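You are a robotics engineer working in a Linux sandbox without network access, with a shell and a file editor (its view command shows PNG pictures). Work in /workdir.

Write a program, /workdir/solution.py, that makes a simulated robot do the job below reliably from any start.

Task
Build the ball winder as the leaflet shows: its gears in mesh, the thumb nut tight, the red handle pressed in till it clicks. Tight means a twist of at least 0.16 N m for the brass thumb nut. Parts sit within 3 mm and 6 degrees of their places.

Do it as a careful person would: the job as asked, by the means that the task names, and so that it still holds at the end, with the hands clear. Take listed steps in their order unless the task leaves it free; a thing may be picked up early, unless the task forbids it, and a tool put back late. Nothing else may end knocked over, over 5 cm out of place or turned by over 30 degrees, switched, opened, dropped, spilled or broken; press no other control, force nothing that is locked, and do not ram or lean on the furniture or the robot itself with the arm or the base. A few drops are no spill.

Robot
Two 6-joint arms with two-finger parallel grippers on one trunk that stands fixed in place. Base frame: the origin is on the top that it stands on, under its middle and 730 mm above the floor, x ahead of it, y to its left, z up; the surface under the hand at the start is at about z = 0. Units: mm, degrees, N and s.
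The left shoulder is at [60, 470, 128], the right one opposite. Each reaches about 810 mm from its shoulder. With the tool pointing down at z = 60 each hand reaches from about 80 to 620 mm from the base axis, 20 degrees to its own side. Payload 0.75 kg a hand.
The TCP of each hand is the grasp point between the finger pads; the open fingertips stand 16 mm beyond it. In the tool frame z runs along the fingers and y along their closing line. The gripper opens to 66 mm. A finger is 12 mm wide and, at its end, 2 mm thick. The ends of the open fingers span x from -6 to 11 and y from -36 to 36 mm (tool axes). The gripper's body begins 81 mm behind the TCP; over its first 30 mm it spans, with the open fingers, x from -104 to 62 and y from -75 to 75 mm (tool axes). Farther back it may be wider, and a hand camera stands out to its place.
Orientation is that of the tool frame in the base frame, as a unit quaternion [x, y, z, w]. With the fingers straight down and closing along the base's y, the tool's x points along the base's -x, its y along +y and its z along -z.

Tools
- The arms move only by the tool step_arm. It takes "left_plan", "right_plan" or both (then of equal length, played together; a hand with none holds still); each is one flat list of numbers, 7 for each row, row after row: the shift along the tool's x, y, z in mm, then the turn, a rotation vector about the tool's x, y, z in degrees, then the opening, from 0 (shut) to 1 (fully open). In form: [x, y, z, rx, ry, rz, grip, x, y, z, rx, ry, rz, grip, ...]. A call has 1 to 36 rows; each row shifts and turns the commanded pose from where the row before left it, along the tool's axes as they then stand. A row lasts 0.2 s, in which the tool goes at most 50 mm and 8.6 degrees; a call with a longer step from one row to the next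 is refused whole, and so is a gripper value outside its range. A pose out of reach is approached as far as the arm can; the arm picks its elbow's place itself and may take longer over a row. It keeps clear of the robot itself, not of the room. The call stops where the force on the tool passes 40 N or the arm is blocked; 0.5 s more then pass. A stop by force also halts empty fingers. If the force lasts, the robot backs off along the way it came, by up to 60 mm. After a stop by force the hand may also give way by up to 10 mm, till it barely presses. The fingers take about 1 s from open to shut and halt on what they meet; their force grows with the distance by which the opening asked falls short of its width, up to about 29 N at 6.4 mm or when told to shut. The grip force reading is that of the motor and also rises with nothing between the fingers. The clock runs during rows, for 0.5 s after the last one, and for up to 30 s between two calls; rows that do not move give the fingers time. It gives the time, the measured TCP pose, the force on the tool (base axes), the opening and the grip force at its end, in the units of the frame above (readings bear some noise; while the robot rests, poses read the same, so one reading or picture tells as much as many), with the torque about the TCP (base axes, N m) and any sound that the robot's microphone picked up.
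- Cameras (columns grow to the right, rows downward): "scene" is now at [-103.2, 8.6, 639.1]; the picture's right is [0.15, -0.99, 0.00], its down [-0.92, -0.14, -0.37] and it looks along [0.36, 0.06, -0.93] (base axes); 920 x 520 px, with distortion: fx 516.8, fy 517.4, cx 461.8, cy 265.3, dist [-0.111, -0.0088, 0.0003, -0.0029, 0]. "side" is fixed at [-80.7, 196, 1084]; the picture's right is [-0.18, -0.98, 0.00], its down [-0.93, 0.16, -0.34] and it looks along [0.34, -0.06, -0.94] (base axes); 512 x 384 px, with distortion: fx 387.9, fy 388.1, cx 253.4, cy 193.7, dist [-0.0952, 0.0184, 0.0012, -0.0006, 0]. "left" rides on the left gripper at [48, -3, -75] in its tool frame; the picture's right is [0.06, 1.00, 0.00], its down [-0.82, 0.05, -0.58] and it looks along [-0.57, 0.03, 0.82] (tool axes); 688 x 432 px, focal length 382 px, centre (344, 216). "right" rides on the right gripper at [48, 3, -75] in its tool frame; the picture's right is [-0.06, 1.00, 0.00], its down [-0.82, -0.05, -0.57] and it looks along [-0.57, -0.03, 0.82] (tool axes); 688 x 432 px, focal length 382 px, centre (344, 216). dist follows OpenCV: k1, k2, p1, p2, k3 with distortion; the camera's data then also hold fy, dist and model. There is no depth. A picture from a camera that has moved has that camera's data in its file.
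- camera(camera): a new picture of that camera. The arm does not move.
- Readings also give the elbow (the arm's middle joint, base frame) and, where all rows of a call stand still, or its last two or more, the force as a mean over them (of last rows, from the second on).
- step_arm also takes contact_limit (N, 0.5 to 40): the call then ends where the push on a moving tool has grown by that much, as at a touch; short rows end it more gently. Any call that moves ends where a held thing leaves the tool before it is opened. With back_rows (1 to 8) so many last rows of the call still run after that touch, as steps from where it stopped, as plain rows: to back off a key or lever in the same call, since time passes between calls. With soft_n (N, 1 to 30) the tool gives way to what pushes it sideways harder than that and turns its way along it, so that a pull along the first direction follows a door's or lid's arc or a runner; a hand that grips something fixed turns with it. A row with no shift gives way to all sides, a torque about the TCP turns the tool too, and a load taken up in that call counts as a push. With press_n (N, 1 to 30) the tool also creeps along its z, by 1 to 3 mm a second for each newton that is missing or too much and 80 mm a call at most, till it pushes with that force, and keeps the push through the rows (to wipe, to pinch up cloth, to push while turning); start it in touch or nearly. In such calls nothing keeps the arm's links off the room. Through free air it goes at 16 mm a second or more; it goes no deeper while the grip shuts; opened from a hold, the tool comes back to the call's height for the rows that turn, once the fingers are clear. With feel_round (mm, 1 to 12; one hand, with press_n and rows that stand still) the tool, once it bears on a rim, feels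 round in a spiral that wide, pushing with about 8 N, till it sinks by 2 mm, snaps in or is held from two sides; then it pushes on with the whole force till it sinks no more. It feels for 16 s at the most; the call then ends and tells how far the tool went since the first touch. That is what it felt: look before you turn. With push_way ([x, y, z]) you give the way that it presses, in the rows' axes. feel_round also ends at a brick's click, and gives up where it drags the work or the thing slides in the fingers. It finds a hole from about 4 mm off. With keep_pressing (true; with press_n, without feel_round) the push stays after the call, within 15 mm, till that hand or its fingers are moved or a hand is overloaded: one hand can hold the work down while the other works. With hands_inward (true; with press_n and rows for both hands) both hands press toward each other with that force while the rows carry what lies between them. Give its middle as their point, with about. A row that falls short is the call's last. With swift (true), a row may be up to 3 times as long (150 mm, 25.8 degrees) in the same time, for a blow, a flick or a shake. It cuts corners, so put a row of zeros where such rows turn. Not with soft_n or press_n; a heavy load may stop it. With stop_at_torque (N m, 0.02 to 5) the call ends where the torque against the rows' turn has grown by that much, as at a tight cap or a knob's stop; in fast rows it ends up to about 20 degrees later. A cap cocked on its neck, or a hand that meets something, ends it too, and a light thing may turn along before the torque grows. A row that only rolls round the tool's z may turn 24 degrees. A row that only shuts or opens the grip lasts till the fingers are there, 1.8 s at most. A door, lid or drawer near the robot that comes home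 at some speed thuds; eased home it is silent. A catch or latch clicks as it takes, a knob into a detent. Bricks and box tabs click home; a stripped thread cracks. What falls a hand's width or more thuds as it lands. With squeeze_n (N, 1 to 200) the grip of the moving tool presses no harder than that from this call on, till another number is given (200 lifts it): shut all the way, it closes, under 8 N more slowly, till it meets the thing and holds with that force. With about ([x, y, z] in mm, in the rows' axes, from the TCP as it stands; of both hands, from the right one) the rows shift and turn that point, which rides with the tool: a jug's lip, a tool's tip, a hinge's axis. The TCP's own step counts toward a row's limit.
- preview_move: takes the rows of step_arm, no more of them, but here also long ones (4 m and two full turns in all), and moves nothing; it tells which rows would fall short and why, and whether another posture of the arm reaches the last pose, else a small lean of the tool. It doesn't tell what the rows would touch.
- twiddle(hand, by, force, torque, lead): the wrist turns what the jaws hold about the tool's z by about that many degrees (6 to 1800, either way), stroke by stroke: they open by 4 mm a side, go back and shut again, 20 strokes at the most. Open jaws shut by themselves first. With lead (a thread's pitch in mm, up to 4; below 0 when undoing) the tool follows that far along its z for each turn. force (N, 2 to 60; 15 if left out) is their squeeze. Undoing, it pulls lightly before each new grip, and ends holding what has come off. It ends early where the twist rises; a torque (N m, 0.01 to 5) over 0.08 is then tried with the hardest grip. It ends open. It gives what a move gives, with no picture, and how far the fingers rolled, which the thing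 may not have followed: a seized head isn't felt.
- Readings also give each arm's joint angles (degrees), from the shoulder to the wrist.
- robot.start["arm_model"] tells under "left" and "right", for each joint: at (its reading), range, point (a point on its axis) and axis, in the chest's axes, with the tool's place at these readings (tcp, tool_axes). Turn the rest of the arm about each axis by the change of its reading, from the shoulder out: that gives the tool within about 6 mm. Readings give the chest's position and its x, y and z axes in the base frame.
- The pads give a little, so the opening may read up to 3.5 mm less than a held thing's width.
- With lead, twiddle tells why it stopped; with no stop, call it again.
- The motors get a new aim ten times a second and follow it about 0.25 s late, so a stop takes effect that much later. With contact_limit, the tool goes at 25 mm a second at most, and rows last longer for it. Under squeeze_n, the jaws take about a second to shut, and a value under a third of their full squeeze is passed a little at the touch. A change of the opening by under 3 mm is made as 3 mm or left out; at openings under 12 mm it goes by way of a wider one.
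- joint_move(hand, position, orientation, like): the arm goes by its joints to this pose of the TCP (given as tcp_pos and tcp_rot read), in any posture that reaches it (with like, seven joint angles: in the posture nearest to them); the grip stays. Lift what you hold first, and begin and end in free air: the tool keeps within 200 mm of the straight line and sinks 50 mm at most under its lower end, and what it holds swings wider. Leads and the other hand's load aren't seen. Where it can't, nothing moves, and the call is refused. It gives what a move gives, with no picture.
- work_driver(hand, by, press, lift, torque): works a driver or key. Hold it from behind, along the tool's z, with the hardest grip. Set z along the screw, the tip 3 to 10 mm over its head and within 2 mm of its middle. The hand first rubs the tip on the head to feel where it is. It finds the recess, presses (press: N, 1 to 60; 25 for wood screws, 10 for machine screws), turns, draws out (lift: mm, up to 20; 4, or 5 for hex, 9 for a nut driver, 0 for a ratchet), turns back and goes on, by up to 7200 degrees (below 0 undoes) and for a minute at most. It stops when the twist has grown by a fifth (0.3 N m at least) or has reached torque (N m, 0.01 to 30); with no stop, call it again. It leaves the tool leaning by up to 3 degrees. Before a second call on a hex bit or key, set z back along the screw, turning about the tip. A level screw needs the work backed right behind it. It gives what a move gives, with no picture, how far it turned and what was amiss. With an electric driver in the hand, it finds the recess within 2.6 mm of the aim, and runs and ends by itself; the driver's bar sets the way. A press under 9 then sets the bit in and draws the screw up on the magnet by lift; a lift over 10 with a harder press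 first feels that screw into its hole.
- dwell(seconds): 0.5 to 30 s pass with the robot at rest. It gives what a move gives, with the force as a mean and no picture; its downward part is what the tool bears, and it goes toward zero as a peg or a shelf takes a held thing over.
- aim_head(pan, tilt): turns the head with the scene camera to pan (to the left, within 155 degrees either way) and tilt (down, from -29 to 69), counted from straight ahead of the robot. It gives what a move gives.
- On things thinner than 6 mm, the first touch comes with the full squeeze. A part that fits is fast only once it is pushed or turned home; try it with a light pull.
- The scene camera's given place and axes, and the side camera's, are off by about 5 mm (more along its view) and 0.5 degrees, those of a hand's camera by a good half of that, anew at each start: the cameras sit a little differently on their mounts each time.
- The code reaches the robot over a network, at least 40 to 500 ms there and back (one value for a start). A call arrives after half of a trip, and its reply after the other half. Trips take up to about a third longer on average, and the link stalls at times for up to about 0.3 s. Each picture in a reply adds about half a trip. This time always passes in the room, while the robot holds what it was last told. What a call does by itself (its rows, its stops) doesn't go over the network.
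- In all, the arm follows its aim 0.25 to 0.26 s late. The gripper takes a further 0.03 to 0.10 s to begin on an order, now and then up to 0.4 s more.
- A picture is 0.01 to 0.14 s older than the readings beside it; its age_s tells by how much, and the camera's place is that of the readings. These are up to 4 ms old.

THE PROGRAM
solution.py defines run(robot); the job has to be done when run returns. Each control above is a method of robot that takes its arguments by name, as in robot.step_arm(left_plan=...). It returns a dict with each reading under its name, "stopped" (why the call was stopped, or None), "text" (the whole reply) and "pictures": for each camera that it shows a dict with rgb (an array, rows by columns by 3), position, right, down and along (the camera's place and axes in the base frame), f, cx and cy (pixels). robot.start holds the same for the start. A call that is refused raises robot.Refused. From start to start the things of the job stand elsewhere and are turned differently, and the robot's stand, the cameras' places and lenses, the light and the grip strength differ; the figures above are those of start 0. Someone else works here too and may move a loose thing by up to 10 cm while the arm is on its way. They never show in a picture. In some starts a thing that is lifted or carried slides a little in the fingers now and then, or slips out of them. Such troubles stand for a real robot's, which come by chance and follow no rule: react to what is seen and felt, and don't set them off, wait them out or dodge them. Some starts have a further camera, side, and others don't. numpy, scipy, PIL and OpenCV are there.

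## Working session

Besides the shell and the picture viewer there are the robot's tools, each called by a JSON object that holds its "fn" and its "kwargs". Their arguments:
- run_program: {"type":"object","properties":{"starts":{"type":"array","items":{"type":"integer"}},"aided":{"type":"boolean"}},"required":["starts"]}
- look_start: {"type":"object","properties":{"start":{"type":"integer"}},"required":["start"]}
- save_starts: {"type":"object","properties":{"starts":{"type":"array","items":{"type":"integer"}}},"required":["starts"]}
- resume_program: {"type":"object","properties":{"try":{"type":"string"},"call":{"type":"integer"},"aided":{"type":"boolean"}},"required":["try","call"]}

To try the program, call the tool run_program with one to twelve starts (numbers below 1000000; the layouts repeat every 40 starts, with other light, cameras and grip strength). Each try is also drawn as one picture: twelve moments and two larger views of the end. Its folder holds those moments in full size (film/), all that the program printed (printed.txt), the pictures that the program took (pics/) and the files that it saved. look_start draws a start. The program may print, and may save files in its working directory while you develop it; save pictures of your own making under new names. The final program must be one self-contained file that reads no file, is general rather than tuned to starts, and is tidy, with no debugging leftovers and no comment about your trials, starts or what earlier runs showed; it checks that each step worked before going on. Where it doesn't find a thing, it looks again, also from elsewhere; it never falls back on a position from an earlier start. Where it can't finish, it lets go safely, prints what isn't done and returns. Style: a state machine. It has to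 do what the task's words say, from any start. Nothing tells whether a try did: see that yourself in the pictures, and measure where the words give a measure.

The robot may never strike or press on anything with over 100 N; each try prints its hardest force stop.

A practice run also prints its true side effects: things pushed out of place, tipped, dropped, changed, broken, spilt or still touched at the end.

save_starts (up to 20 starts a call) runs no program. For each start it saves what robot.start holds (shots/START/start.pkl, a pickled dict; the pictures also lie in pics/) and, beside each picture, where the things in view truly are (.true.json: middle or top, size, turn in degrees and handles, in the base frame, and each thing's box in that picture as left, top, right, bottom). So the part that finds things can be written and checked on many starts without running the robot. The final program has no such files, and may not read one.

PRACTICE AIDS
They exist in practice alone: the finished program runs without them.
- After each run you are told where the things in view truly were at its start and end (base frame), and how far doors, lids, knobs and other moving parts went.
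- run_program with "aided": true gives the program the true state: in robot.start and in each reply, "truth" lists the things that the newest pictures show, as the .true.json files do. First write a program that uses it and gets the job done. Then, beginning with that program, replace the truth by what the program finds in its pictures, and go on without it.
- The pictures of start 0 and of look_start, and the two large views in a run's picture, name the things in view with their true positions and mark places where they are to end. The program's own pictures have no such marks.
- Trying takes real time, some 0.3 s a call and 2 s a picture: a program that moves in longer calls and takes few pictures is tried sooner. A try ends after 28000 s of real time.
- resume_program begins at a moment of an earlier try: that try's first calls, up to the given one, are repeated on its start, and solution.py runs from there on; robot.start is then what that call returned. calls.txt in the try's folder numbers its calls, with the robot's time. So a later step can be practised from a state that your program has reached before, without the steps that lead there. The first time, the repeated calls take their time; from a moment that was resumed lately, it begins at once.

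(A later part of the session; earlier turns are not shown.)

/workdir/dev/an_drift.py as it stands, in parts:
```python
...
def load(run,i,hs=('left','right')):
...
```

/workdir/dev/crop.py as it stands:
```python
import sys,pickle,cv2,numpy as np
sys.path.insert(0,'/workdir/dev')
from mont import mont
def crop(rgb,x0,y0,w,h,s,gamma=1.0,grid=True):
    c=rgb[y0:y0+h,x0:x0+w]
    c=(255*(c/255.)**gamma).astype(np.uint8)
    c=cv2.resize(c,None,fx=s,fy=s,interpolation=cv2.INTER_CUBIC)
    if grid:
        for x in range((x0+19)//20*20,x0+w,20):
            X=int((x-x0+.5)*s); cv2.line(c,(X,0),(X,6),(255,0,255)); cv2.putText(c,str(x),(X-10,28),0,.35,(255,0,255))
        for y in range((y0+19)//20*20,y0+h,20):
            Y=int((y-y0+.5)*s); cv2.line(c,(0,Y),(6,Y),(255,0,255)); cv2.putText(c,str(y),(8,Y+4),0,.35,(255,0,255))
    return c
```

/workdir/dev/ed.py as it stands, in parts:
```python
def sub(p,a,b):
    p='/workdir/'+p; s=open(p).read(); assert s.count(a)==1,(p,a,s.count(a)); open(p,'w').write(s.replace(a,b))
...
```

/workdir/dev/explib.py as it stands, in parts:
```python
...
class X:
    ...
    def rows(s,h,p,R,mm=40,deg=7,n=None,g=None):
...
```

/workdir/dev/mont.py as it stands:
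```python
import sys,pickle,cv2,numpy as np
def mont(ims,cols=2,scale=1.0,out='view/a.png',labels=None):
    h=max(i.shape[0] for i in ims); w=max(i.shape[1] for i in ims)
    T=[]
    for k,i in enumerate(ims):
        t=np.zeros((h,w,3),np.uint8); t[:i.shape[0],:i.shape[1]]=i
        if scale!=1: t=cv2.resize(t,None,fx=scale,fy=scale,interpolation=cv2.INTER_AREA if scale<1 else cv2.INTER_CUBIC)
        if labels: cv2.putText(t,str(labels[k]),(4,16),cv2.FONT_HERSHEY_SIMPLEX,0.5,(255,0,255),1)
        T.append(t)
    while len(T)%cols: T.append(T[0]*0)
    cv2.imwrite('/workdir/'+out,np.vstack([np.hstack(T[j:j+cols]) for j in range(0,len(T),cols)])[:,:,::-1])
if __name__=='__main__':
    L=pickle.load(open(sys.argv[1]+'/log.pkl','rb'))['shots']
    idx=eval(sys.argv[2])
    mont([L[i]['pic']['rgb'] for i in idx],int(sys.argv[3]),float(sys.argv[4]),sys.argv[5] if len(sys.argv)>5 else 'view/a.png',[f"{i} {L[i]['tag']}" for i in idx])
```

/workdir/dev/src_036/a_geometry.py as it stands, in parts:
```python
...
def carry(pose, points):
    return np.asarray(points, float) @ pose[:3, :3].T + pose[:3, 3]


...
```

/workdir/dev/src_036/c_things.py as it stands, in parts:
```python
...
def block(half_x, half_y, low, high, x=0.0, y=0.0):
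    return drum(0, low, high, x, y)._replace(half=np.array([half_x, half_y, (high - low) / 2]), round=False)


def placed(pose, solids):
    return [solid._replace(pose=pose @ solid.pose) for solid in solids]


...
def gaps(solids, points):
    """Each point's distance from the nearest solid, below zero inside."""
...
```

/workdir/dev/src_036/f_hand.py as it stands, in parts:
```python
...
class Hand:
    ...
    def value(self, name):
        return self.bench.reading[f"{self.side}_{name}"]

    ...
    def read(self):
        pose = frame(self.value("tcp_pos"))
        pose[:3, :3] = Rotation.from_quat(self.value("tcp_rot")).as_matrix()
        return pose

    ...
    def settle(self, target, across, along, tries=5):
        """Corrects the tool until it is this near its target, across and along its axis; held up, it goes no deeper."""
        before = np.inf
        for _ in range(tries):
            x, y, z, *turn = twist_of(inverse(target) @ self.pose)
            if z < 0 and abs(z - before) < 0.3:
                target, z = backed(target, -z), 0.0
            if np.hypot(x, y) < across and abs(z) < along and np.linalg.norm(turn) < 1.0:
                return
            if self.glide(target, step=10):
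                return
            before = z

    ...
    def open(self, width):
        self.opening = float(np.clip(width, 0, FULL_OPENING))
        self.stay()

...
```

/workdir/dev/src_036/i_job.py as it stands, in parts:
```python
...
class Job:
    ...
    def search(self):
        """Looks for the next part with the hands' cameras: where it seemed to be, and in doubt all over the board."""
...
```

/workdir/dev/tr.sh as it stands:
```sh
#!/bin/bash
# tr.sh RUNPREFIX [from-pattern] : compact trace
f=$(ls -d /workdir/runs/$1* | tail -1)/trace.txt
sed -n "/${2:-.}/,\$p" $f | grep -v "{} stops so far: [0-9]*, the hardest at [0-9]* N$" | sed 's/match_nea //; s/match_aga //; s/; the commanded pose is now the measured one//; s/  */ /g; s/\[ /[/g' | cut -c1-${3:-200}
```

```bash
cd /workdir; for d in runs/036_start*; do echo ${d: -3} $(sed -n '/== thumb/,/== verify/p' $d/trace.txt | grep -o "push ([0-9]*\|snap" | tr -d '\n' | sed 's/push (/ /g'); done; dev/tr.sh 036_start173 "" 250 | sed -E "s/\{'push_way[^}]*\}//; s/'push_way[^}]*\}//" | grep -B12 -A14 "passed its limit" | cut -c1-150
```

```text
166 snap 16 1
167 snap 16 1
168 snap 16 1
169 16snap 22 1
170 16snap 22 1
171 snap 16 1
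172 snap 16 1
173 snap 16 1
174 16snap 22 1
175 snap 16 1
176 snap 16 1
177 snap 16 1
 [264] pic 70 overview True [-0.3 -0.2 -0.1]
 find_part handle q0.86 [181.1 166.4 13.2] tilt 87.1 yaw -146.8
 find_part yarn guide q0.95 [105.4 245.3 10.7] tilt 0.5 yaw -1.4
== choose [264] t=447.0 real=916 handle right
== approach [264] t=447.0 real=919 handle left
 [267] pic 71 l LOOSE d=0.0/0.0 at [169.3 182.9 82.1] w 32.0
 match_lyi handle q0.93 [184.5 168. 6.9] tilt 79.6 yaw -140.5
 [268] settle 0x [-0.9 1.3 0.5] F [1.5, -1.6, 4.7]
 [269] pic 72 l LOOSE d=0.0/0.0 at [178.9 181.3 43.1] w 23.0
 match_lyi handle q0.90 [185.2 166.2 4.3] tilt 79.9 yaw -140.9
== take [269] t=461.2 real=948 handle left
 [272] settle 1x [0.3 -0.1 -7. ] F [-3.7, 4.9, 38.0]
 [273 t=469.2] step_arm {} stopped in row 1 (left hand): the force on the tool passed its limit at 48 N (the readings are from after the stop)
 SETBACK the fingers missed the handle
== recover [273] t=469.2 real=962 handle left
== survey [276] t=473.0 real=970 handle left
 [279] pic 73 overview True [-0.2 -0.2 -0. ]
 find_part handle q0.82 [176.6 164.3 17.6] tilt 94.8 yaw -149.1
 find_part yarn guide q1.00 [105.5 245.2 10.7] tilt 0.5 yaw -0.8
== search [279] t=478.5 real=987 handle left
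 [282] pic 74 l d=0.5/0.2 at [123.3 178. 129.5] w 65.8
 find_part handle q0.91 [181.1 167.8 9.8] tilt 84.3 yaw -134.8
== choose [282] t=486.6 real=998 handle left
== approach [282] t=486.6 real=1005 handle left
 [285] pic 75 l LOOSE d=0.0/0.0 at [179.8 196.6 75.9] w 31.8
 match_lyi handle q0.91 [180.2 166.7 8.8] tilt 83.4 yaw -132.9
 [286] settle 0x [-1.1 -0.4 -1.4] F [3.2, -1.7, 5.2]
```

```bash
cd /workdir && python3 - <<'P'
exec(open('dev/ed.py').read())
sub('src/f_hand.py','''            if z < 0 and abs(z - before) < 0.3:
''','''            if z < 0 and (abs(z - before) < 0.3 or self.value("force")[2] > 16):
''')
P
dev/build.sh final; python3 dev/unused.py; awk 'length>120' solution.py | wc -l; grep -n "open(\|import " solution.py | grep -v "hand.open\|self.open\|giver.open\|def open"; sed -n 1,20p solution.py; cp solution.py dev/solution_037.py; cp -r src dev/src_037
```

```text
  2153  12919 102946 solution.py
longest line 120 over 120: 0
0
6:from collections import namedtuple
7:from contextlib import suppress
8:from itertools import product
10:import cv2
11:import numpy as np
12:from scipy.linalg import block_diag
13:from scipy.spatial.transform import Rotation
"""Builds the ball winder: gear, spindle, crank wheel, thumb nut, handle and yarn guide.

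Lengths are in mm and angles in degrees. Poses are 4 x 4 matrices in the kit's frame, whose
origin lies on the table under the middle of the winder's base, with y along the base.
"""
from collections import namedtuple
from contextlib import suppress
from itertools import product

import cv2
import numpy as np
from scipy.linalg import block_diag
from scipy.spatial.transform import Rotation

UP = np.array([0.0, 0.0, 1.0])
FINGERS_DOWN = np.diag([-1.0, 1, -1, 1])
FULL_OPENING = 66.0
TIGHT_TWIST = 0.16
```

{"fn": "run_program", "kwargs": {"starts": [178,179,180,181,182,183,184,185,186,187,188,189]}}

```text
start 178: the program ran to its end; ended at 652 s after 344 calls; force stops 0; side effects: none; picture: runs/037_start178/film.png
truly, at the start (base frame, mm): small gear middle [315.0, -38.0, 18.0], turned 2.0 degrees; yarn spindle middle [76.0, 309.0, 67.0], turned 63.0 degrees; crank wheel middle [178.0, -208.0, 24.0], turned -11.0 degrees; yarn guide middle [250.0, 270.0, 63.0], turned -90.0 degrees; brass thumb nut middle [278.0, -162.0, 16.0], turned -76.0 degrees; crank handle middle [272.0, 189.0, 17.0], turned 111.0 degrees; ball winder leaflet middle [512.0, 253.0, 133.0], turned -92.0 degrees; red jumper middle [466.0, -107.0, 24.0], its own corners (two of the hem, then the upper outer ends) [[479.0, -11.0, 5.0], [554.0, -193.0, 3.0], [491.0, -150.0, 8.0], [411.0, -112.0, 3.0]], the middle of its top edge [532.0, -83.0, 1.0], 20% lying open; winder project board middle [190.0, 20.0, 14.0], turned -90.0 degrees; ball winder base middle [145.0, 25.0, 49.0], turned -90.0 degrees
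truly, at the end (base frame, mm): small gear middle [141.0, 24.0, 50.0], turned 149.0 degrees; yarn spindle middle [142.0, 67.0, 96.0], turned 93.0 degrees; crank wheel middle [138.0, -53.0, 54.0], turned -41.0 degrees; yarn guide middle [144.0, 142.0, 73.0], turned -92.0 degrees; brass thumb nut middle [138.0, -53.0, 77.0], turned 165.0 degrees; crank handle middle [166.0, -77.0, 76.0], turned -124.0 degrees; ball winder leaflet middle [512.0, 253.0, 133.0], turned -92.0 degrees
The ball winder is built.

start 179: the program ran to its end; ended at 800 s after 351 calls; force stops 0; side effects: none; picture: runs/037_start179/film.png
truly, at the start (base frame, mm): small gear middle [296.0, -107.0, 20.0], turned -40.0 degrees; yarn spindle middle [83.0, 241.0, 67.0], turned 166.0 degrees; crank wheel middle [135.0, -218.0, 24.0], turned -166.0 degrees; yarn guide middle [250.0, 270.0, 63.0], turned -90.0 degrees; brass thumb nut middle [242.0, -25.0, 16.0], turned -12.0 degrees; crank handle middle [248.0, 138.0, 17.0], turned 74.0 degrees; winder project board middle [190.0, 20.0, 14.0], turned -90.0 degrees; ball winder base middle [145.0, 25.0, 49.0], turned -90.0 degrees; ball winder leaflet middle [443.0, 212.0, 133.0], turned -92.0 degrees; red jumper middle [466.0, -107.0, 24.0], its own corners (two of the hem, then the upper outer ends) [[479.0, -11.0, 5.0], [554.0, -193.0, 3.0], [491.0, -150.0, 8.0], [411.0, -112.0, 3.0]], the middle of its top edge [532.0, -83.0, 1.0], 20% lying open
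truly, at the end (base frame, mm): small gear middle [145.0, 29.0, 50.0], turned -130.0 degrees; yarn spindle middle [145.0, 72.0, 96.0], turned -160.0 degrees; crank wheel middle [145.0, -48.0, 54.0], turned 152.0 degrees; yarn guide middle [146.0, 146.0, 73.0], turned -91.0 degrees; brass thumb nut middle [145.0, -48.0, 77.0], turned -10.0 degrees; crank handle middle [113.0, -30.0, 76.0], turned 136.0 degrees; ball winder leaflet middle [443.0, 212.0, 133.0], turned -92.0 degrees
The ball winder is built.

start 180: the program ran to its end; ended at 670 s after 326 calls; force stops 0; side effects: none; picture: runs/037_start180/film.png
truly, at the start (base frame, mm): small gear middle [269.0, 102.0, 20.0], turned -179.0 degrees; yarn spindle middle [108.0, 292.0, 67.0], turned 88.0 degrees; crank wheel middle [137.0, -219.0, 24.0], turned 170.0 degrees; yarn guide middle [250.0, 270.0, 63.0], turned -90.0 degrees; brass thumb nut middle [290.0, -61.0, 16.0], turned 110.0 degrees; crank handle middle [246.0, 3.0, 17.0], turned -80.0 degrees; winder project board middle [190.0, 20.0, 14.0], turned -90.0 degrees; red jumper middle [466.0, -107.0, 24.0], its own corners (two of the hem, then the upper outer ends) [[479.0, -11.0, 5.0], [554.0, -193.0, 3.0], [491.0, -150.0, 8.0], [411.0, -112.0, 3.0]], the middle of its top edge [532.0, -83.0, 1.0], 20% lying open; ball winder base middle [145.0, 25.0, 49.0], turned -90.0 degrees; ball winder leaflet middle [451.0, 292.0, 133.0], turned -93.0 degrees
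truly, at the end (base frame, mm): small gear middle [144.0, 31.0, 50.0], turned -158.0 degrees; yarn spindle middle [144.0, 73.0, 96.0], turned 98.0 degrees; crank wheel middle [143.0, -47.0, 54.0], turned 126.0 degrees; yarn guide middle [145.0, 148.0, 73.0], turned -90.0 degrees; brass thumb nut middle [142.0, -46.0, 77.0], turned -149.0 degrees; crank handle middle [121.0, -17.0, 76.0], turned 83.0 degrees; ball winder leaflet middle [451.0, 292.0, 133.0], turned -93.0 degrees
Setback: the thumb nut is not where it was.
The ball winder is built.

start 181: the program ran to its end; ended at 702 s after 356 calls; force stops 0; side effects: none; picture: runs/037_start181/film.png
truly, at the start (base frame, mm): small gear middle [286.0, 52.0, 20.0], turned -16.0 degrees; yarn spindle middle [128.0, 296.0, 67.0], turned -166.0 degrees; crank wheel middle [194.0, -197.0, 24.0], turned -18.0 degrees; yarn guide middle [250.0, 270.0, 63.0], turned -90.0 degrees; brass thumb nut middle [312.0, -102.0, 12.0], turned 84.0 degrees; crank handle middle [261.0, 161.0, 17.0], turned -9.0 degrees; ball winder leaflet middle [462.0, 210.0, 133.0], turned -91.0 degrees; winder project board middle [190.0, 20.0, 14.0], turned -90.0 degrees; red jumper middle [466.0, -107.0, 24.0], its own corners (two of the hem, then the upper outer ends) [[479.0, -11.0, 5.0], [554.0, -193.0, 3.0], [491.0, -150.0, 8.0], [411.0, -113.0, 3.0]], the middle of its top edge [532.0, -83.0, 1.0], 20% lying open; ball winder base middle [145.0, 25.0, 49.0], turned -90.0 degrees
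truly, at the end (base frame, mm): small gear middle [145.0, 26.0, 50.0], turned -6.0 degrees; yarn spindle middle [144.0, 68.0, 96.0], turned -116.0 degrees; crank wheel middle [144.0, -51.0, 54.0], turned -52.0 degrees; yarn guide middle [145.0, 143.0, 73.0], turned -92.0 degrees; brass thumb nut middle [144.0, -51.0, 77.0], turned -100.0 degrees; crank handle middle [167.0, -80.0, 76.0], turned -2.0 degrees; ball winder leaflet middle [462.0, 210.0, 133.0], turned -91.0 degrees
The ball winder is built.

start 182: the program ran to its end; ended at 744 s after 372 calls; force stops 0; side effects: none; picture: runs/037_start182/film.png
truly, at the start (base frame, mm): small gear middle [287.0, 69.0, 20.0], turned 160.0 degrees; yarn spindle middle [98.0, 234.0, 67.0], turned 32.0 degrees; crank wheel middle [295.0, -110.0, 24.0], turned 94.0 degrees; yarn guide middle [250.0, 220.0, 63.0], turned -90.0 degrees; brass thumb nut middle [315.0, 160.0, 9.0], turned -87.0 degrees; crank handle middle [211.0, 240.0, 17.0], turned 131.0 degrees; ball winder leaflet middle [487.0, 186.0, 133.0], turned -90.0 degrees; red jumper middle [466.0, -157.0, 24.0], its own corners (two of the hem, then the upper outer ends) [[479.0, -61.0, 5.0], [554.0, -243.0, 3.0], [491.0, -200.0, 8.0], [411.0, -163.0, 3.0]], the middle of its top edge [532.0, -133.0, 1.0], 20% lying open; winder project board middle [190.0, -30.0, 14.0], turned -90.0 degrees; ball winder base middle [145.0, -25.0, 49.0], turned -90.0 degrees
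truly, at the end (base frame, mm): small gear middle [146.0, -22.0, 50.0], turned -168.0 degrees; yarn spindle middle [145.0, 20.0, 96.0], turned 72.0 degrees; crank wheel middle [146.0, -99.0, 54.0], turned 74.0 degrees; yarn guide middle [146.0, 95.0, 73.0], turned -90.0 degrees; brass thumb nut middle [146.0, -99.0, 77.0], turned 104.0 degrees; crank handle middle [156.0, -64.0, 76.0], turned 125.0 degrees; ball winder leaflet middle [487.0, 186.0, 133.0], turned -90.0 degrees; red jumper middle [466.0, -157.0, 24.0], its own corners (two of the hem, then the upper outer ends) [[479.0, -61.0, 5.0], [554.0, -243.0, 3.0], [491.0, -200.0, 8.0], [411.0, -163.0, 3.0]], the middle of its top edge [532.0, -133.0, 1.0], 20% lying open
Setback: the right arm was stopped: stopped in row 13 (right hand): the held thing left the tool; the commanded pose is now the measured one.
The ball winder is built.

start 183: the program ran to its end; ended at 577 s after 312 calls; force stops 0; side effects: none; picture: runs/037_start183/film.png
truly, at the start (base frame, mm): small gear middle [274.0, -92.0, 20.0], turned 85.0 degrees; yarn spindle middle [122.0, 252.0, 67.0], turned -113.0 degrees; crank wheel middle [183.0, -215.0, 24.0], turned -13.0 degrees; yarn guide middle [250.0, 270.0, 63.0], turned -90.0 degrees; brass thumb nut middle [248.0, 4.0, 16.0], turned 155.0 degrees; crank handle middle [258.0, 160.0, 17.0], turned -159.0 degrees; winder project board middle [190.0, 20.0, 14.0], turned -90.0 degrees; ball winder base middle [145.0, 25.0, 49.0], turned -90.0 degrees; red jumper middle [466.0, -107.0, 24.0], its own corners (two of the hem, then the upper outer ends) [[479.0, -11.0, 5.0], [554.0, -193.0, 3.0], [491.0, -150.0, 8.0], [411.0, -112.0, 3.0]], the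 middle of its top edge [532.0, -83.0, 1.0], 20% lying open; ball winder leaflet middle [472.0, 288.0, 133.0], turned -85.0 degrees
truly, at the end (base frame, mm): small gear middle [145.0, 27.0, 50.0], turned 52.0 degrees; yarn spindle middle [144.0, 69.0, 96.0], turned -86.0 degrees; crank wheel middle [144.0, -50.0, 54.0], turned -32.0 degrees; yarn guide middle [145.0, 144.0, 73.0], turned -89.0 degrees; brass thumb nut middle [144.0, -50.0, 77.0], turned 121.0 degrees; crank handle middle [175.0, -70.0, 76.0], turned 108.0 degrees; ball winder leaflet middle [472.0, 288.0, 133.0], turned -85.0 degrees
The ball winder is built.

start 184: the program ran to its end; ended at 780 s after 374 calls; force stops 0; side effects: none; picture: runs/037_start184/film.png
truly, at the start (base frame, mm): small gear middle [300.0, 138.0, 20.0], turned -165.0 degrees; yarn spindle middle [112.0, 255.0, 67.0], turned 143.0 degrees; crank wheel middle [206.0, -262.0, 24.0], turned 28.0 degrees; yarn guide middle [250.0, 220.0, 63.0], turned -90.0 degrees; brass thumb nut middle [257.0, -41.0, 16.0], turned 7.0 degrees; crank handle middle [313.0, -57.0, 14.0], turned -66.0 degrees; ball winder leaflet middle [468.0, 188.0, 133.0], turned -87.0 degrees; winder project board middle [190.0, -30.0, 14.0], turned -90.0 degrees; red jumper middle [466.0, -157.0, 24.0], its own corners (two of the hem, then the upper outer ends) [[479.0, -61.0, 5.0], [554.0, -243.0, 3.0], [491.0, -200.0, 8.0], [411.0, -163.0, 3.0]], the middle of its top edge [532.0, -133.0, 1.0], 20% lying open; ball winder base middle [145.0, -25.0, 49.0], turned -90.0 degrees
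truly, at the end (base frame, mm): small gear middle [145.0, -24.0, 50.0], turned -58.0 degrees; yarn spindle middle [146.0, 18.0, 96.0], turned 168.0 degrees; crank wheel middle [145.0, -101.0, 54.0], turned 8.0 degrees; yarn guide middle [146.0, 93.0, 73.0], turned -91.0 degrees; brass thumb nut middle [145.0, -102.0, 77.0], turned 22.0 degrees; crank handle middle [181.0, -97.0, 76.0], turned 33.0 degrees; ball winder leaflet middle [468.0, 188.0, 133.0], turned -87.0 degrees; red jumper middle [466.0, -157.0, 24.0], its own corners (two of the hem, then the upper outer ends) [[479.0, -61.0, 5.0], [554.0, -243.0, 3.0], [491.0, -200.0, 8.0], [411.0, -163.0, 3.0]], the middle of its top edge [532.0, -133.0, 1.0], 20% lying open
Setback: the fingers missed the handle.
The ball winder is built.

start 185: the program ran to its end; ended at 722 s after 383 calls; force stops 0; side effects: none; picture: runs/037_start185/film.png
truly, at the start (base frame, mm): small gear middle [271.0, -167.0, 20.0], turned -155.0 degrees; yarn spindle middle [289.0, 61.0, 67.0], turned 9.0 degrees; crank wheel middle [65.0, -250.0, 23.0], turned -106.0 degrees; yarn guide middle [250.0, 220.0, 63.0], turned -90.0 degrees; brass thumb nut middle [251.0, -48.0, 16.0], turned 145.0 degrees; crank handle middle [55.0, 228.0, 8.0], turned -179.0 degrees; ball winder leaflet middle [481.0, 248.0, 133.0], turned -87.0 degrees
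truly, at the end (base frame, mm): small gear middle [145.0, -24.0, 50.0], turned -166.0 degrees; yarn spindle middle [145.0, 19.0, 96.0], turned 31.0 degrees; crank wheel middle [145.0, -101.0, 54.0], turned 168.0 degrees; yarn guide middle [145.0, 94.0, 73.0], turned -88.0 degrees; brass thumb nut middle [145.0, -101.0, 77.0], turned 125.0 degrees; crank handle middle [109.0, -94.0, 76.0], turned -77.0 degrees; ball winder leaflet middle [481.0, 248.0, 133.0], turned -87.0 degrees; red jumper middle [466.0, -157.0, 24.0], its own corners (two of the hem, then the upper outer ends) [[479.0, -61.0, 5.0], [554.0, -243.0, 3.0], [491.0, -200.0, 8.0], [411.0, -162.0, 3.0]], the middle of its top edge [532.0, -133.0, 1.0], 20% lying open
Setback: there is no way to grasp the handle.
Setback: there is no way to grasp the handle.
Setback: there is no way to grasp the handle.
Setback: there is no way to grasp the handle.
The ball winder is built.

start 186: the program ran to its end; ended at 539 s after 317 calls; force stops 0; side effects: none; picture: runs/037_start186/film.png
truly, at the start (base frame, mm): small gear middle [286.0, 28.0, 20.0], turned 114.0 degrees; yarn spindle middle [127.0, 317.0, 67.0], turned -108.0 degrees; crank wheel middle [206.0, -214.0, 24.0], turned 129.0 degrees; yarn guide middle [250.0, 270.0, 63.0], turned -90.0 degrees; brass thumb nut middle [304.0, 153.0, 16.0], turned 149.0 degrees; crank handle middle [241.0, 116.0, 17.0], turned -58.0 degrees; red jumper middle [466.0, -107.0, 24.0], its own corners (two of the hem, then the upper outer ends) [[479.0, -11.0, 5.0], [554.0, -193.0, 3.0], [491.0, -150.0, 8.0], [411.0, -112.0, 3.0]], the middle of its top edge [532.0, -83.0, 1.0], 20% lying open; ball winder leaflet middle [505.0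, 229.0, 133.0], turned -103.0 degrees; winder project board middle [190.0, 20.0, 14.0], turned -90.0 degrees; ball winder base middle [145.0, 25.0, 49.0], turned -90.0 degrees
truly, at the end (base frame, mm): small gear middle [144.0, 30.0, 50.0], turned 128.0 degrees; yarn spindle middle [144.0, 72.0, 96.0], turned -89.0 degrees; crank wheel middle [144.0, -48.0, 54.0], turned 114.0 degrees; yarn guide middle [145.0, 147.0, 73.0], turned -91.0 degrees; brass thumb nut middle [144.0, -47.0, 77.0], turned -125.0 degrees; crank handle middle [129.0, -14.0, 76.0], turned 31.0 degrees; ball winder leaflet middle [505.0, 229.0, 133.0], turned -103.0 degrees
The ball winder is built.

start 187: the program ran to its end; ended at 718 s after 367 calls; force stops 0; side effects: none; picture: runs/037_start187/film.png
truly, at the start (base frame, mm): small gear middle [301.0, 139.0, 20.0], turned -122.0 degrees; yarn spindle middle [92.0, 293.0, 67.0], turned 72.0 degrees; crank wheel middle [263.0, -192.0, 24.0], turned 85.0 degrees; yarn guide middle [250.0, 270.0, 63.0], turned -90.0 degrees; brass thumb nut middle [315.0, 58.0, 10.0], turned -123.0 degrees; crank handle middle [238.0, 168.0, 17.0], turned 30.0 degrees; ball winder leaflet middle [505.0, 252.0, 133.0], turned -86.0 degrees; ball winder base middle [145.0, 25.0, 49.0], turned -90.0 degrees; winder project board middle [190.0, 20.0, 14.0], turned -90.0 degrees; red jumper middle [466.0, -107.0, 24.0], its own corners (two of the hem, then the upper outer ends) [[479.0, -11.0, 5.0], [554.0, -193.0, 3.0], [491.0, -150.0, 8.0], [411.0, -113.0, 3.0]], the middle of its top edge [532.0, -83.0, 1.0], 20% lying open
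truly, at the end (base frame, mm): small gear middle [145.0, 28.0, 50.0], turned -93.0 degrees; yarn spindle middle [146.0, 71.0, 96.0], turned 108.0 degrees; crank wheel middle [145.0, -49.0, 54.0], turned 63.0 degrees; yarn guide middle [146.0, 146.0, 73.0], turned -90.0 degrees; brass thumb nut middle [145.0, -49.0, 77.0], turned 81.0 degrees; crank handle middle [162.0, -17.0, 76.0], turned 76.0 degrees; ball winder leaflet middle [505.0, 252.0, 133.0], turned -86.0 degrees
The ball winder is built.

start 188: the program ran to its end; ended at 659 s after 321 calls; force stops 0; side effects: none; picture: runs/037_start188/film.png
truly, at the start (base frame, mm): small gear middle [255.0, 41.0, 20.0], turned 92.0 degrees; yarn spindle middle [77.0, 262.0, 67.0], turned 154.0 degrees; crank wheel middle [245.0, -214.0, 24.0], turned 72.0 degrees; yarn guide middle [250.0, 270.0, 63.0], turned -90.0 degrees; brass thumb nut middle [283.0, -116.0, 16.0], turned -11.0 degrees; crank handle middle [319.0, 23.0, 13.0], turned -79.0 degrees; winder project board middle [190.0, 20.0, 14.0], turned -90.0 degrees; red jumper middle [466.0, -107.0, 24.0], its own corners (two of the hem, then the upper outer ends) [[479.0, -11.0, 5.0], [554.0, -193.0, 3.0], [491.0, -150.0, 8.0], [411.0, -113.0, 3.0]], the middle of its top edge [532.0, -83.0, 1.0], 20% lying open; ball winder leaflet middle [511.0, 243.0, 133.0], turned -101.0 degrees; ball winder base middle [145.0, 25.0, 49.0], turned -90.0 degrees
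truly, at the end (base frame, mm): small gear middle [143.0, 27.0, 50.0], turned 97.0 degrees; yarn spindle middle [144.0, 69.0, 96.0], turned -160.0 degrees; crank wheel middle [143.0, -51.0, 54.0], turned 57.0 degrees; yarn guide middle [145.0, 144.0, 73.0], turned -90.0 degrees; brass thumb nut middle [143.0, -50.0, 77.0], turned -25.0 degrees; crank handle middle [163.0, -20.0, 76.0], turned 24.0 degrees; ball winder leaflet middle [511.0, 243.0, 133.0], turned -101.0 degrees
The ball winder is built.

start 189: the program ran to its end; ended at 640 s after 330 calls; force stops 0; side effects: none; picture: runs/037_start189/film.png
truly, at the start (base frame, mm): small gear middle [280.0, 180.0, 20.0], turned -152.0 degrees; yarn spindle middle [131.0, 232.0, 67.0], turned 76.0 degrees; crank wheel middle [150.0, -205.0, 24.0], turned -90.0 degrees; yarn guide middle [250.0, 270.0, 63.0], turned -90.0 degrees; brass thumb nut middle [270.0, -173.0, 16.0], turned 178.0 degrees; crank handle middle [238.0, -126.0, 17.0], turned 116.0 degrees; winder project board middle [190.0, 20.0, 14.0], turned -90.0 degrees; ball winder base middle [145.0, 25.0, 49.0], turned -90.0 degrees; red jumper middle [466.0, -107.0, 24.0], its own corners (two of the hem, then the upper outer ends) [[479.0, -11.0, 5.0], [554.0, -193.0, 3.0], [491.0, -150.0, 8.0], [411.0, -112.0, 3.0]], the middle of its top edge [532.0, -83.0, 1.0], 20% lying open; ball winder leaflet middle [504.0, 210.0, 133.0], turned -90.0 degrees
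truly, at the end (base frame, mm): small gear middle [144.0, 28.0, 50.0], turned -132.0 degrees; yarn spindle middle [145.0, 70.0, 96.0], turned 95.0 degrees; crank wheel middle [145.0, -49.0, 54.0], turned -125.0 degrees; yarn guide middle [145.0, 145.0, 73.0], turned -91.0 degrees; brass thumb nut middle [144.0, -50.0, 77.0], turned 139.0 degrees; crank handle middle [123.0, -79.0, 76.0], turned -45.0 degrees; ball winder leaflet middle [504.0, 210.0, 133.0], turned -90.0 degrees
The ball winder is built.
```

```bash
cd /workdir && dev/tr.sh 032_start145 "" 200 | sed -n '/== survey.*handle/,/== route/p' | head -16 | cut -c1-110; cat dev/t_plan.py | head -30; grep -n "^BOARD\|^TABLE\|^BACKDROP\|^HOLDER\|^BASE " src/c_things.py
```

```text
== survey [243] t=561.5 real=900 handle right
 [246] pic 60 overview True [-0.9 -2.5 -0.2]
 find_part handle q0.86 [-89.7 219.5 3.8] tilt 81.0 yaw -178.2
 find_part yarn guide q0.95 [105.3 248. 10.9] tilt 0.6 yaw -0.4
== choose [246] t=569.1 real=907 handle right
== approach [246] t=569.1 real=911 handle left
 [249] pic 61 l d=5.2/0.7 at [-88.8 254.5 71.6] w 32.0
 match_lyi handle q0.65 [-89.3 223.8 0.4] tilt 84.2 yaw -179.2
 [250] settle 0x [0.7 1.4 -0.9] F [-1.4, -0.7, 5.9]
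 [251] pic 62 l d=0.6/0.1 at [-88.5 254.8 37.9] w 22.9
 match_lyi handle q0.57 [-89.1 223.4 0.9] tilt 85.7 yaw -179.0
== take [251] t=587.6 real=938 handle left
 [254] settle 1x [-0.8 -0.6 -1.2] F [-3.1, -4.3, 18.2]
 [257] pic 63 l LOOSE d=0.0/0.0 at [-89.3 254.7 41.8] w 10.9
 handle q0.47 [-88.9 225. 26.8] tilt 85.2 yaw -179.4
== route [257] t=599.5 real=953 handle left
exec(open('/workdir/dev/base.py').read())
class R:
    Refused=Exception
    def __init__(s,i): s.start=start(i)
    def camera(s,camera): return dict(pictures={camera:s.start['pictures'][camera]})
for i in eval(sys.argv[1]):
    b=Bench(R(i)); S=Shot(b.picture('scene')); b.kit=find_kit(S); S=b.overview(*b.reading['head pan, tilt']); grey=mat_grey(S,FIXTURES)
    row=f'{i:2d}'; t=time.time()
    for p in PARTS:
        s=find_part(p,S,grey,FIXTURES+b.standing(),None,[GUIDE_STAND]*(p is GUIDE)); b.poses[p]=s.pose; row+=f' {s.quality:.2f}'
    row+=f' g{np.linalg.norm(s.pose[:3,3]-GUIDE_STAND[:3,3]):.0f}'; b.poses[GUIDE]=GUIDE_STAND
    for p in PARTS:
        try: g=plan_grasp(b,p,())
        except Setback as e: row+=f' | {e}'; continue
        held=inverse(g.pose)@b.poses[p]; c=crowding([g.pose],g.opening,b.obstacles(but=p))[0]; del b.poses[p]
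        row+=f' |{g.hand.side[0]} t{tilt_of(g.pose):.0f} c{c:.0f}'+(' narrow' if g.opening-g.hold.width<15 else '')
        g.hand.load,g.hand.held,hand=p,held,g.hand
        if g.hold is not TOP_HOLDS[p]:
            row+=f' z{g.hold.z}'
            if seat_costs(b,p)[b.other(hand)]>=40 or takeovers(p,held)[0][0]>=30: row+=' RELAY'; plan_rest(b,hand); hand=None
            else: tool,g2=plan_meeting(b,hand); row+=f' meet{tilt_of(tool):.0f}/{tilt_of(g2.pose):.0f}'; held=inverse(g2.pose)@tool@held; hand=g2.hand
        if hand:
            seat,cost=plan_seat(b,hand,p,held); row+=f' s{cost:.0f}'
            if cost>=40: row+=' RELAY'; plan_rest(b,g.hand)
        g.hand.load=None; b.poses[p]=frame(seat_of(b,p),(0,0,180*(p is WHEEL)))
    print(row,f'{time.time()-t:.0f}s',flush=True)
51:BOARD_TOP, BASE_TOP, WASHER_TOP = 9.0, 37.0, 38.5
54:BOARD = block(115, 300, 0, BOARD_TOP, 45, -5)
55:BASE = block(60, 140, BOARD_TOP, BASE_TOP)
56:HOLDER = block(16, 41, BOARD_TOP, 26.7, 105, 220)
59:TABLE = block(2000, 2000, -50, 0)
61:BACKDROP = block(200, 900, -200, 600, 200, 0)._replace(pose=frame((190, 0, 0), (0, 25, 0)) @ frame((200, 0, 200)))
64:BOARD_OUTLINE = np.vstack([moved(frame((45, -5, 0)), rectangle(111, 295.8, BOARD_TOP, DARK, 6.0)),
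```

View /workdir/runs/037_start185/film.png

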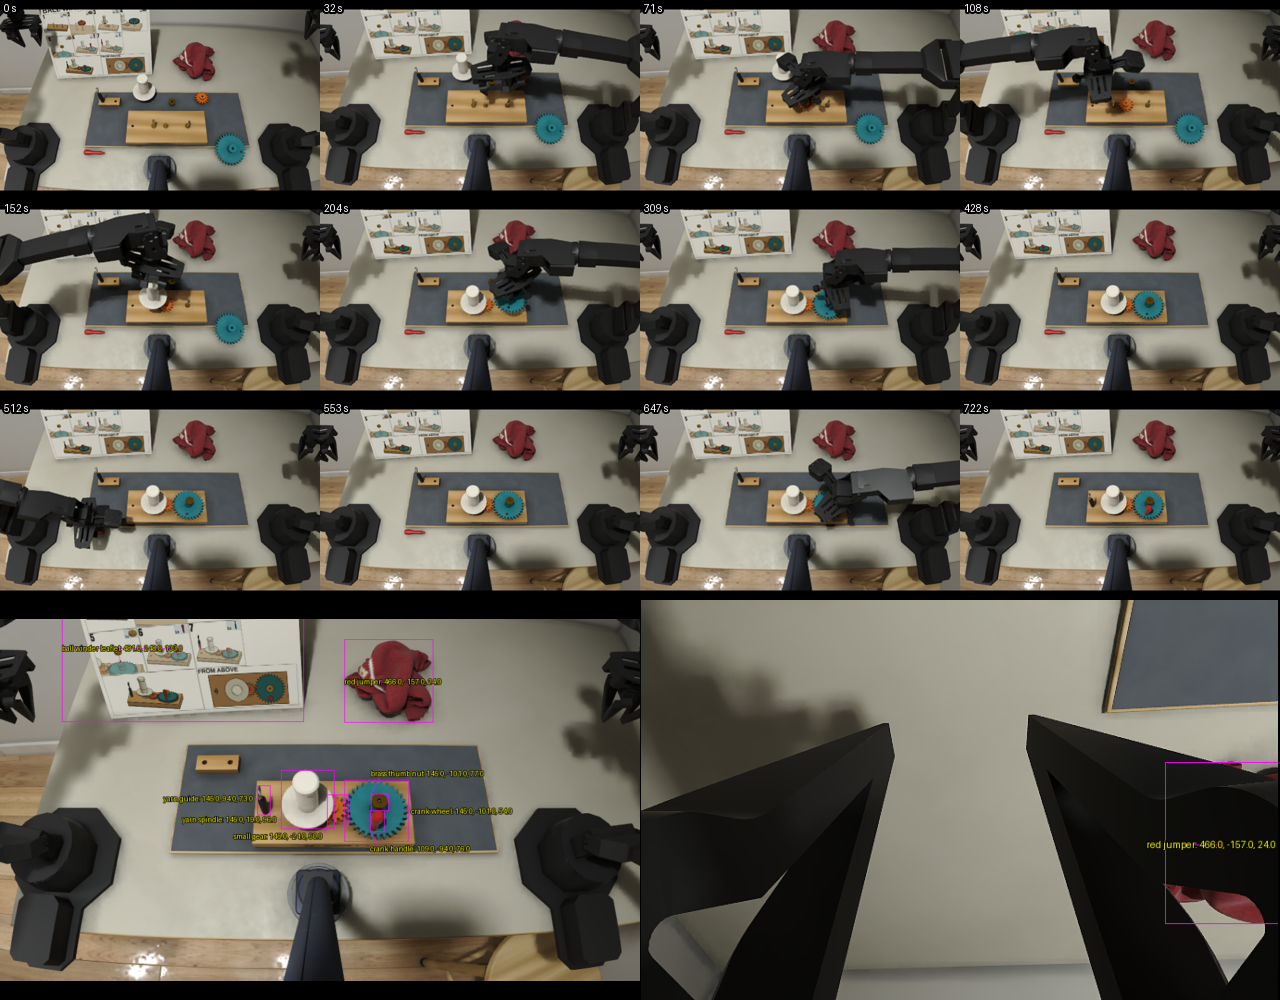

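```bash
cd /workdir && grep -n "BOARD\b" src/*.py | cut -c1-150; cat > dev/an_sunk.py <<'P'
import sys,glob,pickle,re
exec(open('/workdir/dev/base.py').read())
BY={p.name:p for p in PARTS}; DEEP=block(115,300,-50,BOARD_TOP,45,-5); rows=[]
for run in sorted(glob.glob('/workdir/runs/03[236]_start*')+glob.glob('/workdir/runs/029_start*')):
    P=pickle.load(open(run+'/log.pkl','rb'))['pics']; state=None
    for l in open(run+'/trace.txt'):
        if l.startswith('=='): state=l.split()[1]
        m=re.search(r'pic (\d+) [lr] ',l)
        if m and state=='approach': last=int(m.group(1)); loose='LOOSE' in l
        m=re.search(r'settle \dx \[\s*\S+\s+\S+\s+(\S+?)\s*\] F \[.*, (\S+)\]',l)
        if m and state=='take':
            n,T,q=P[last]['fits'][-1]
            d=-gaps(placed(P[last].get('board',np.eye(4)),[DEEP])+[TABLE],carry(T,BY[n].hull)).min()
            rows.append((round(d,1),n,float(m.group(1)),float(m.group(2)),loose,run[-3:]))
rows.sort(reverse=True)
for r in rows[:22]: print(r)
for n in BY: 
    v=[r[0] for r in rows if r[1]==n]; print(n,len(v),np.percentile(v,[5,50,95]).round(1))
print([r for r in rows[22:] if r[3]>14])
P
python3 dev/an_sunk.py
```

```text
src/c_things.py:54:BOARD = block(115, 300, 0, BOARD_TOP, 45, -5)
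src/c_things.py:58:FIXTURES = [BOARD, BASE, HOLDER]
src/g_bench.py:59:        solids, level, room = self.obstacles() + self.beside(hand) + [BOARD, TABLE], None, -np.inf
src/h_plans.py:50:    return (short(nearest, 6) ** 2 + 20 * short(nearest, 1.5) ** 2 + 8 * short(least(fingers, [BOARD, TABLE]), 1.5) ** 2
src/h_plans.py:51:            + short(least(body, solids + [BOARD, TABLE]), 20) ** 2 / 8
(np.float64(11.4), 'small gear', -1.0, 8.7, False, '148')
(np.float64(5.5), 'handle', -3.9, 8.8, True, '124')
(np.float64(4.6), 'handle', -1.2, 18.2, False, '145')
(np.float64(4.5), 'handle', -7.0, 38.0, True, '173')
(np.float64(4.0), 'handle', -1.7, 9.2, True, '164')
(np.float64(3.6), 'handle', -0.5, 5.7, False, '129')
(np.float64(2.6), 'handle', 0.2, 4.8, True, '173')
(np.float64(2.3), 'handle', 0.0, 1.2, False, '154')
(np.float64(2.0), 'handle', -0.6, 10.4, False, '157')
(np.float64(2.0), 'handle', -1.0, 5.5, False, '123')
(np.float64(1.4), 'handle', 0.3, 4.6, False, '152')
(np.float64(1.4), 'handle', 0.1, 4.7, False, '175')
(np.float64(1.4), 'handle', -0.4, 7.0, True, '163')
(np.float64(1.4), 'handle', -1.0, -2.1, False, '161')
(np.float64(1.3), 'crank wheel', 0.6, 1.3, True, '145')
(np.float64(1.2), 'thumb nut', -0.9, -1.8, False, '159')
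(np.float64(1.2), 'handle', 0.5, 4.7, False, '176')
(np.float64(1.1), 'handle', -0.5, 4.9, False, '120')
(np.float64(1.1), 'handle', -1.1, 8.2, False, '177')
(np.float64(1.0), 'small gear', 0.0, 2.9, False, '154')
(np.float64(1.0), 'small gear', -0.2, 5.6, False, '120')
(np.float64(1.0), 'handle', 0.5, 4.4, False, '136')
small gear 49 [0.2 0.5 1. ]
spindle 48 [-0.6 -0.2  0.1]
crank wheel 51 [-0.8  0.   0.6]
thumb nut 60 [-1.2 -0.1  0.4]
handle 58 [-1.8  0.2  4.1]
yarn guide 56 [-13.7  -1.8  -1.5]
[(np.float64(1.0), 'handle', -2.4, 14.3, False, '127'), (np.float64(0.6), 'small gear', -0.4, 15.3, True, '151'), (np.float64(-0.2), 'handle', -3.6, 16.7, True, '148')]
```

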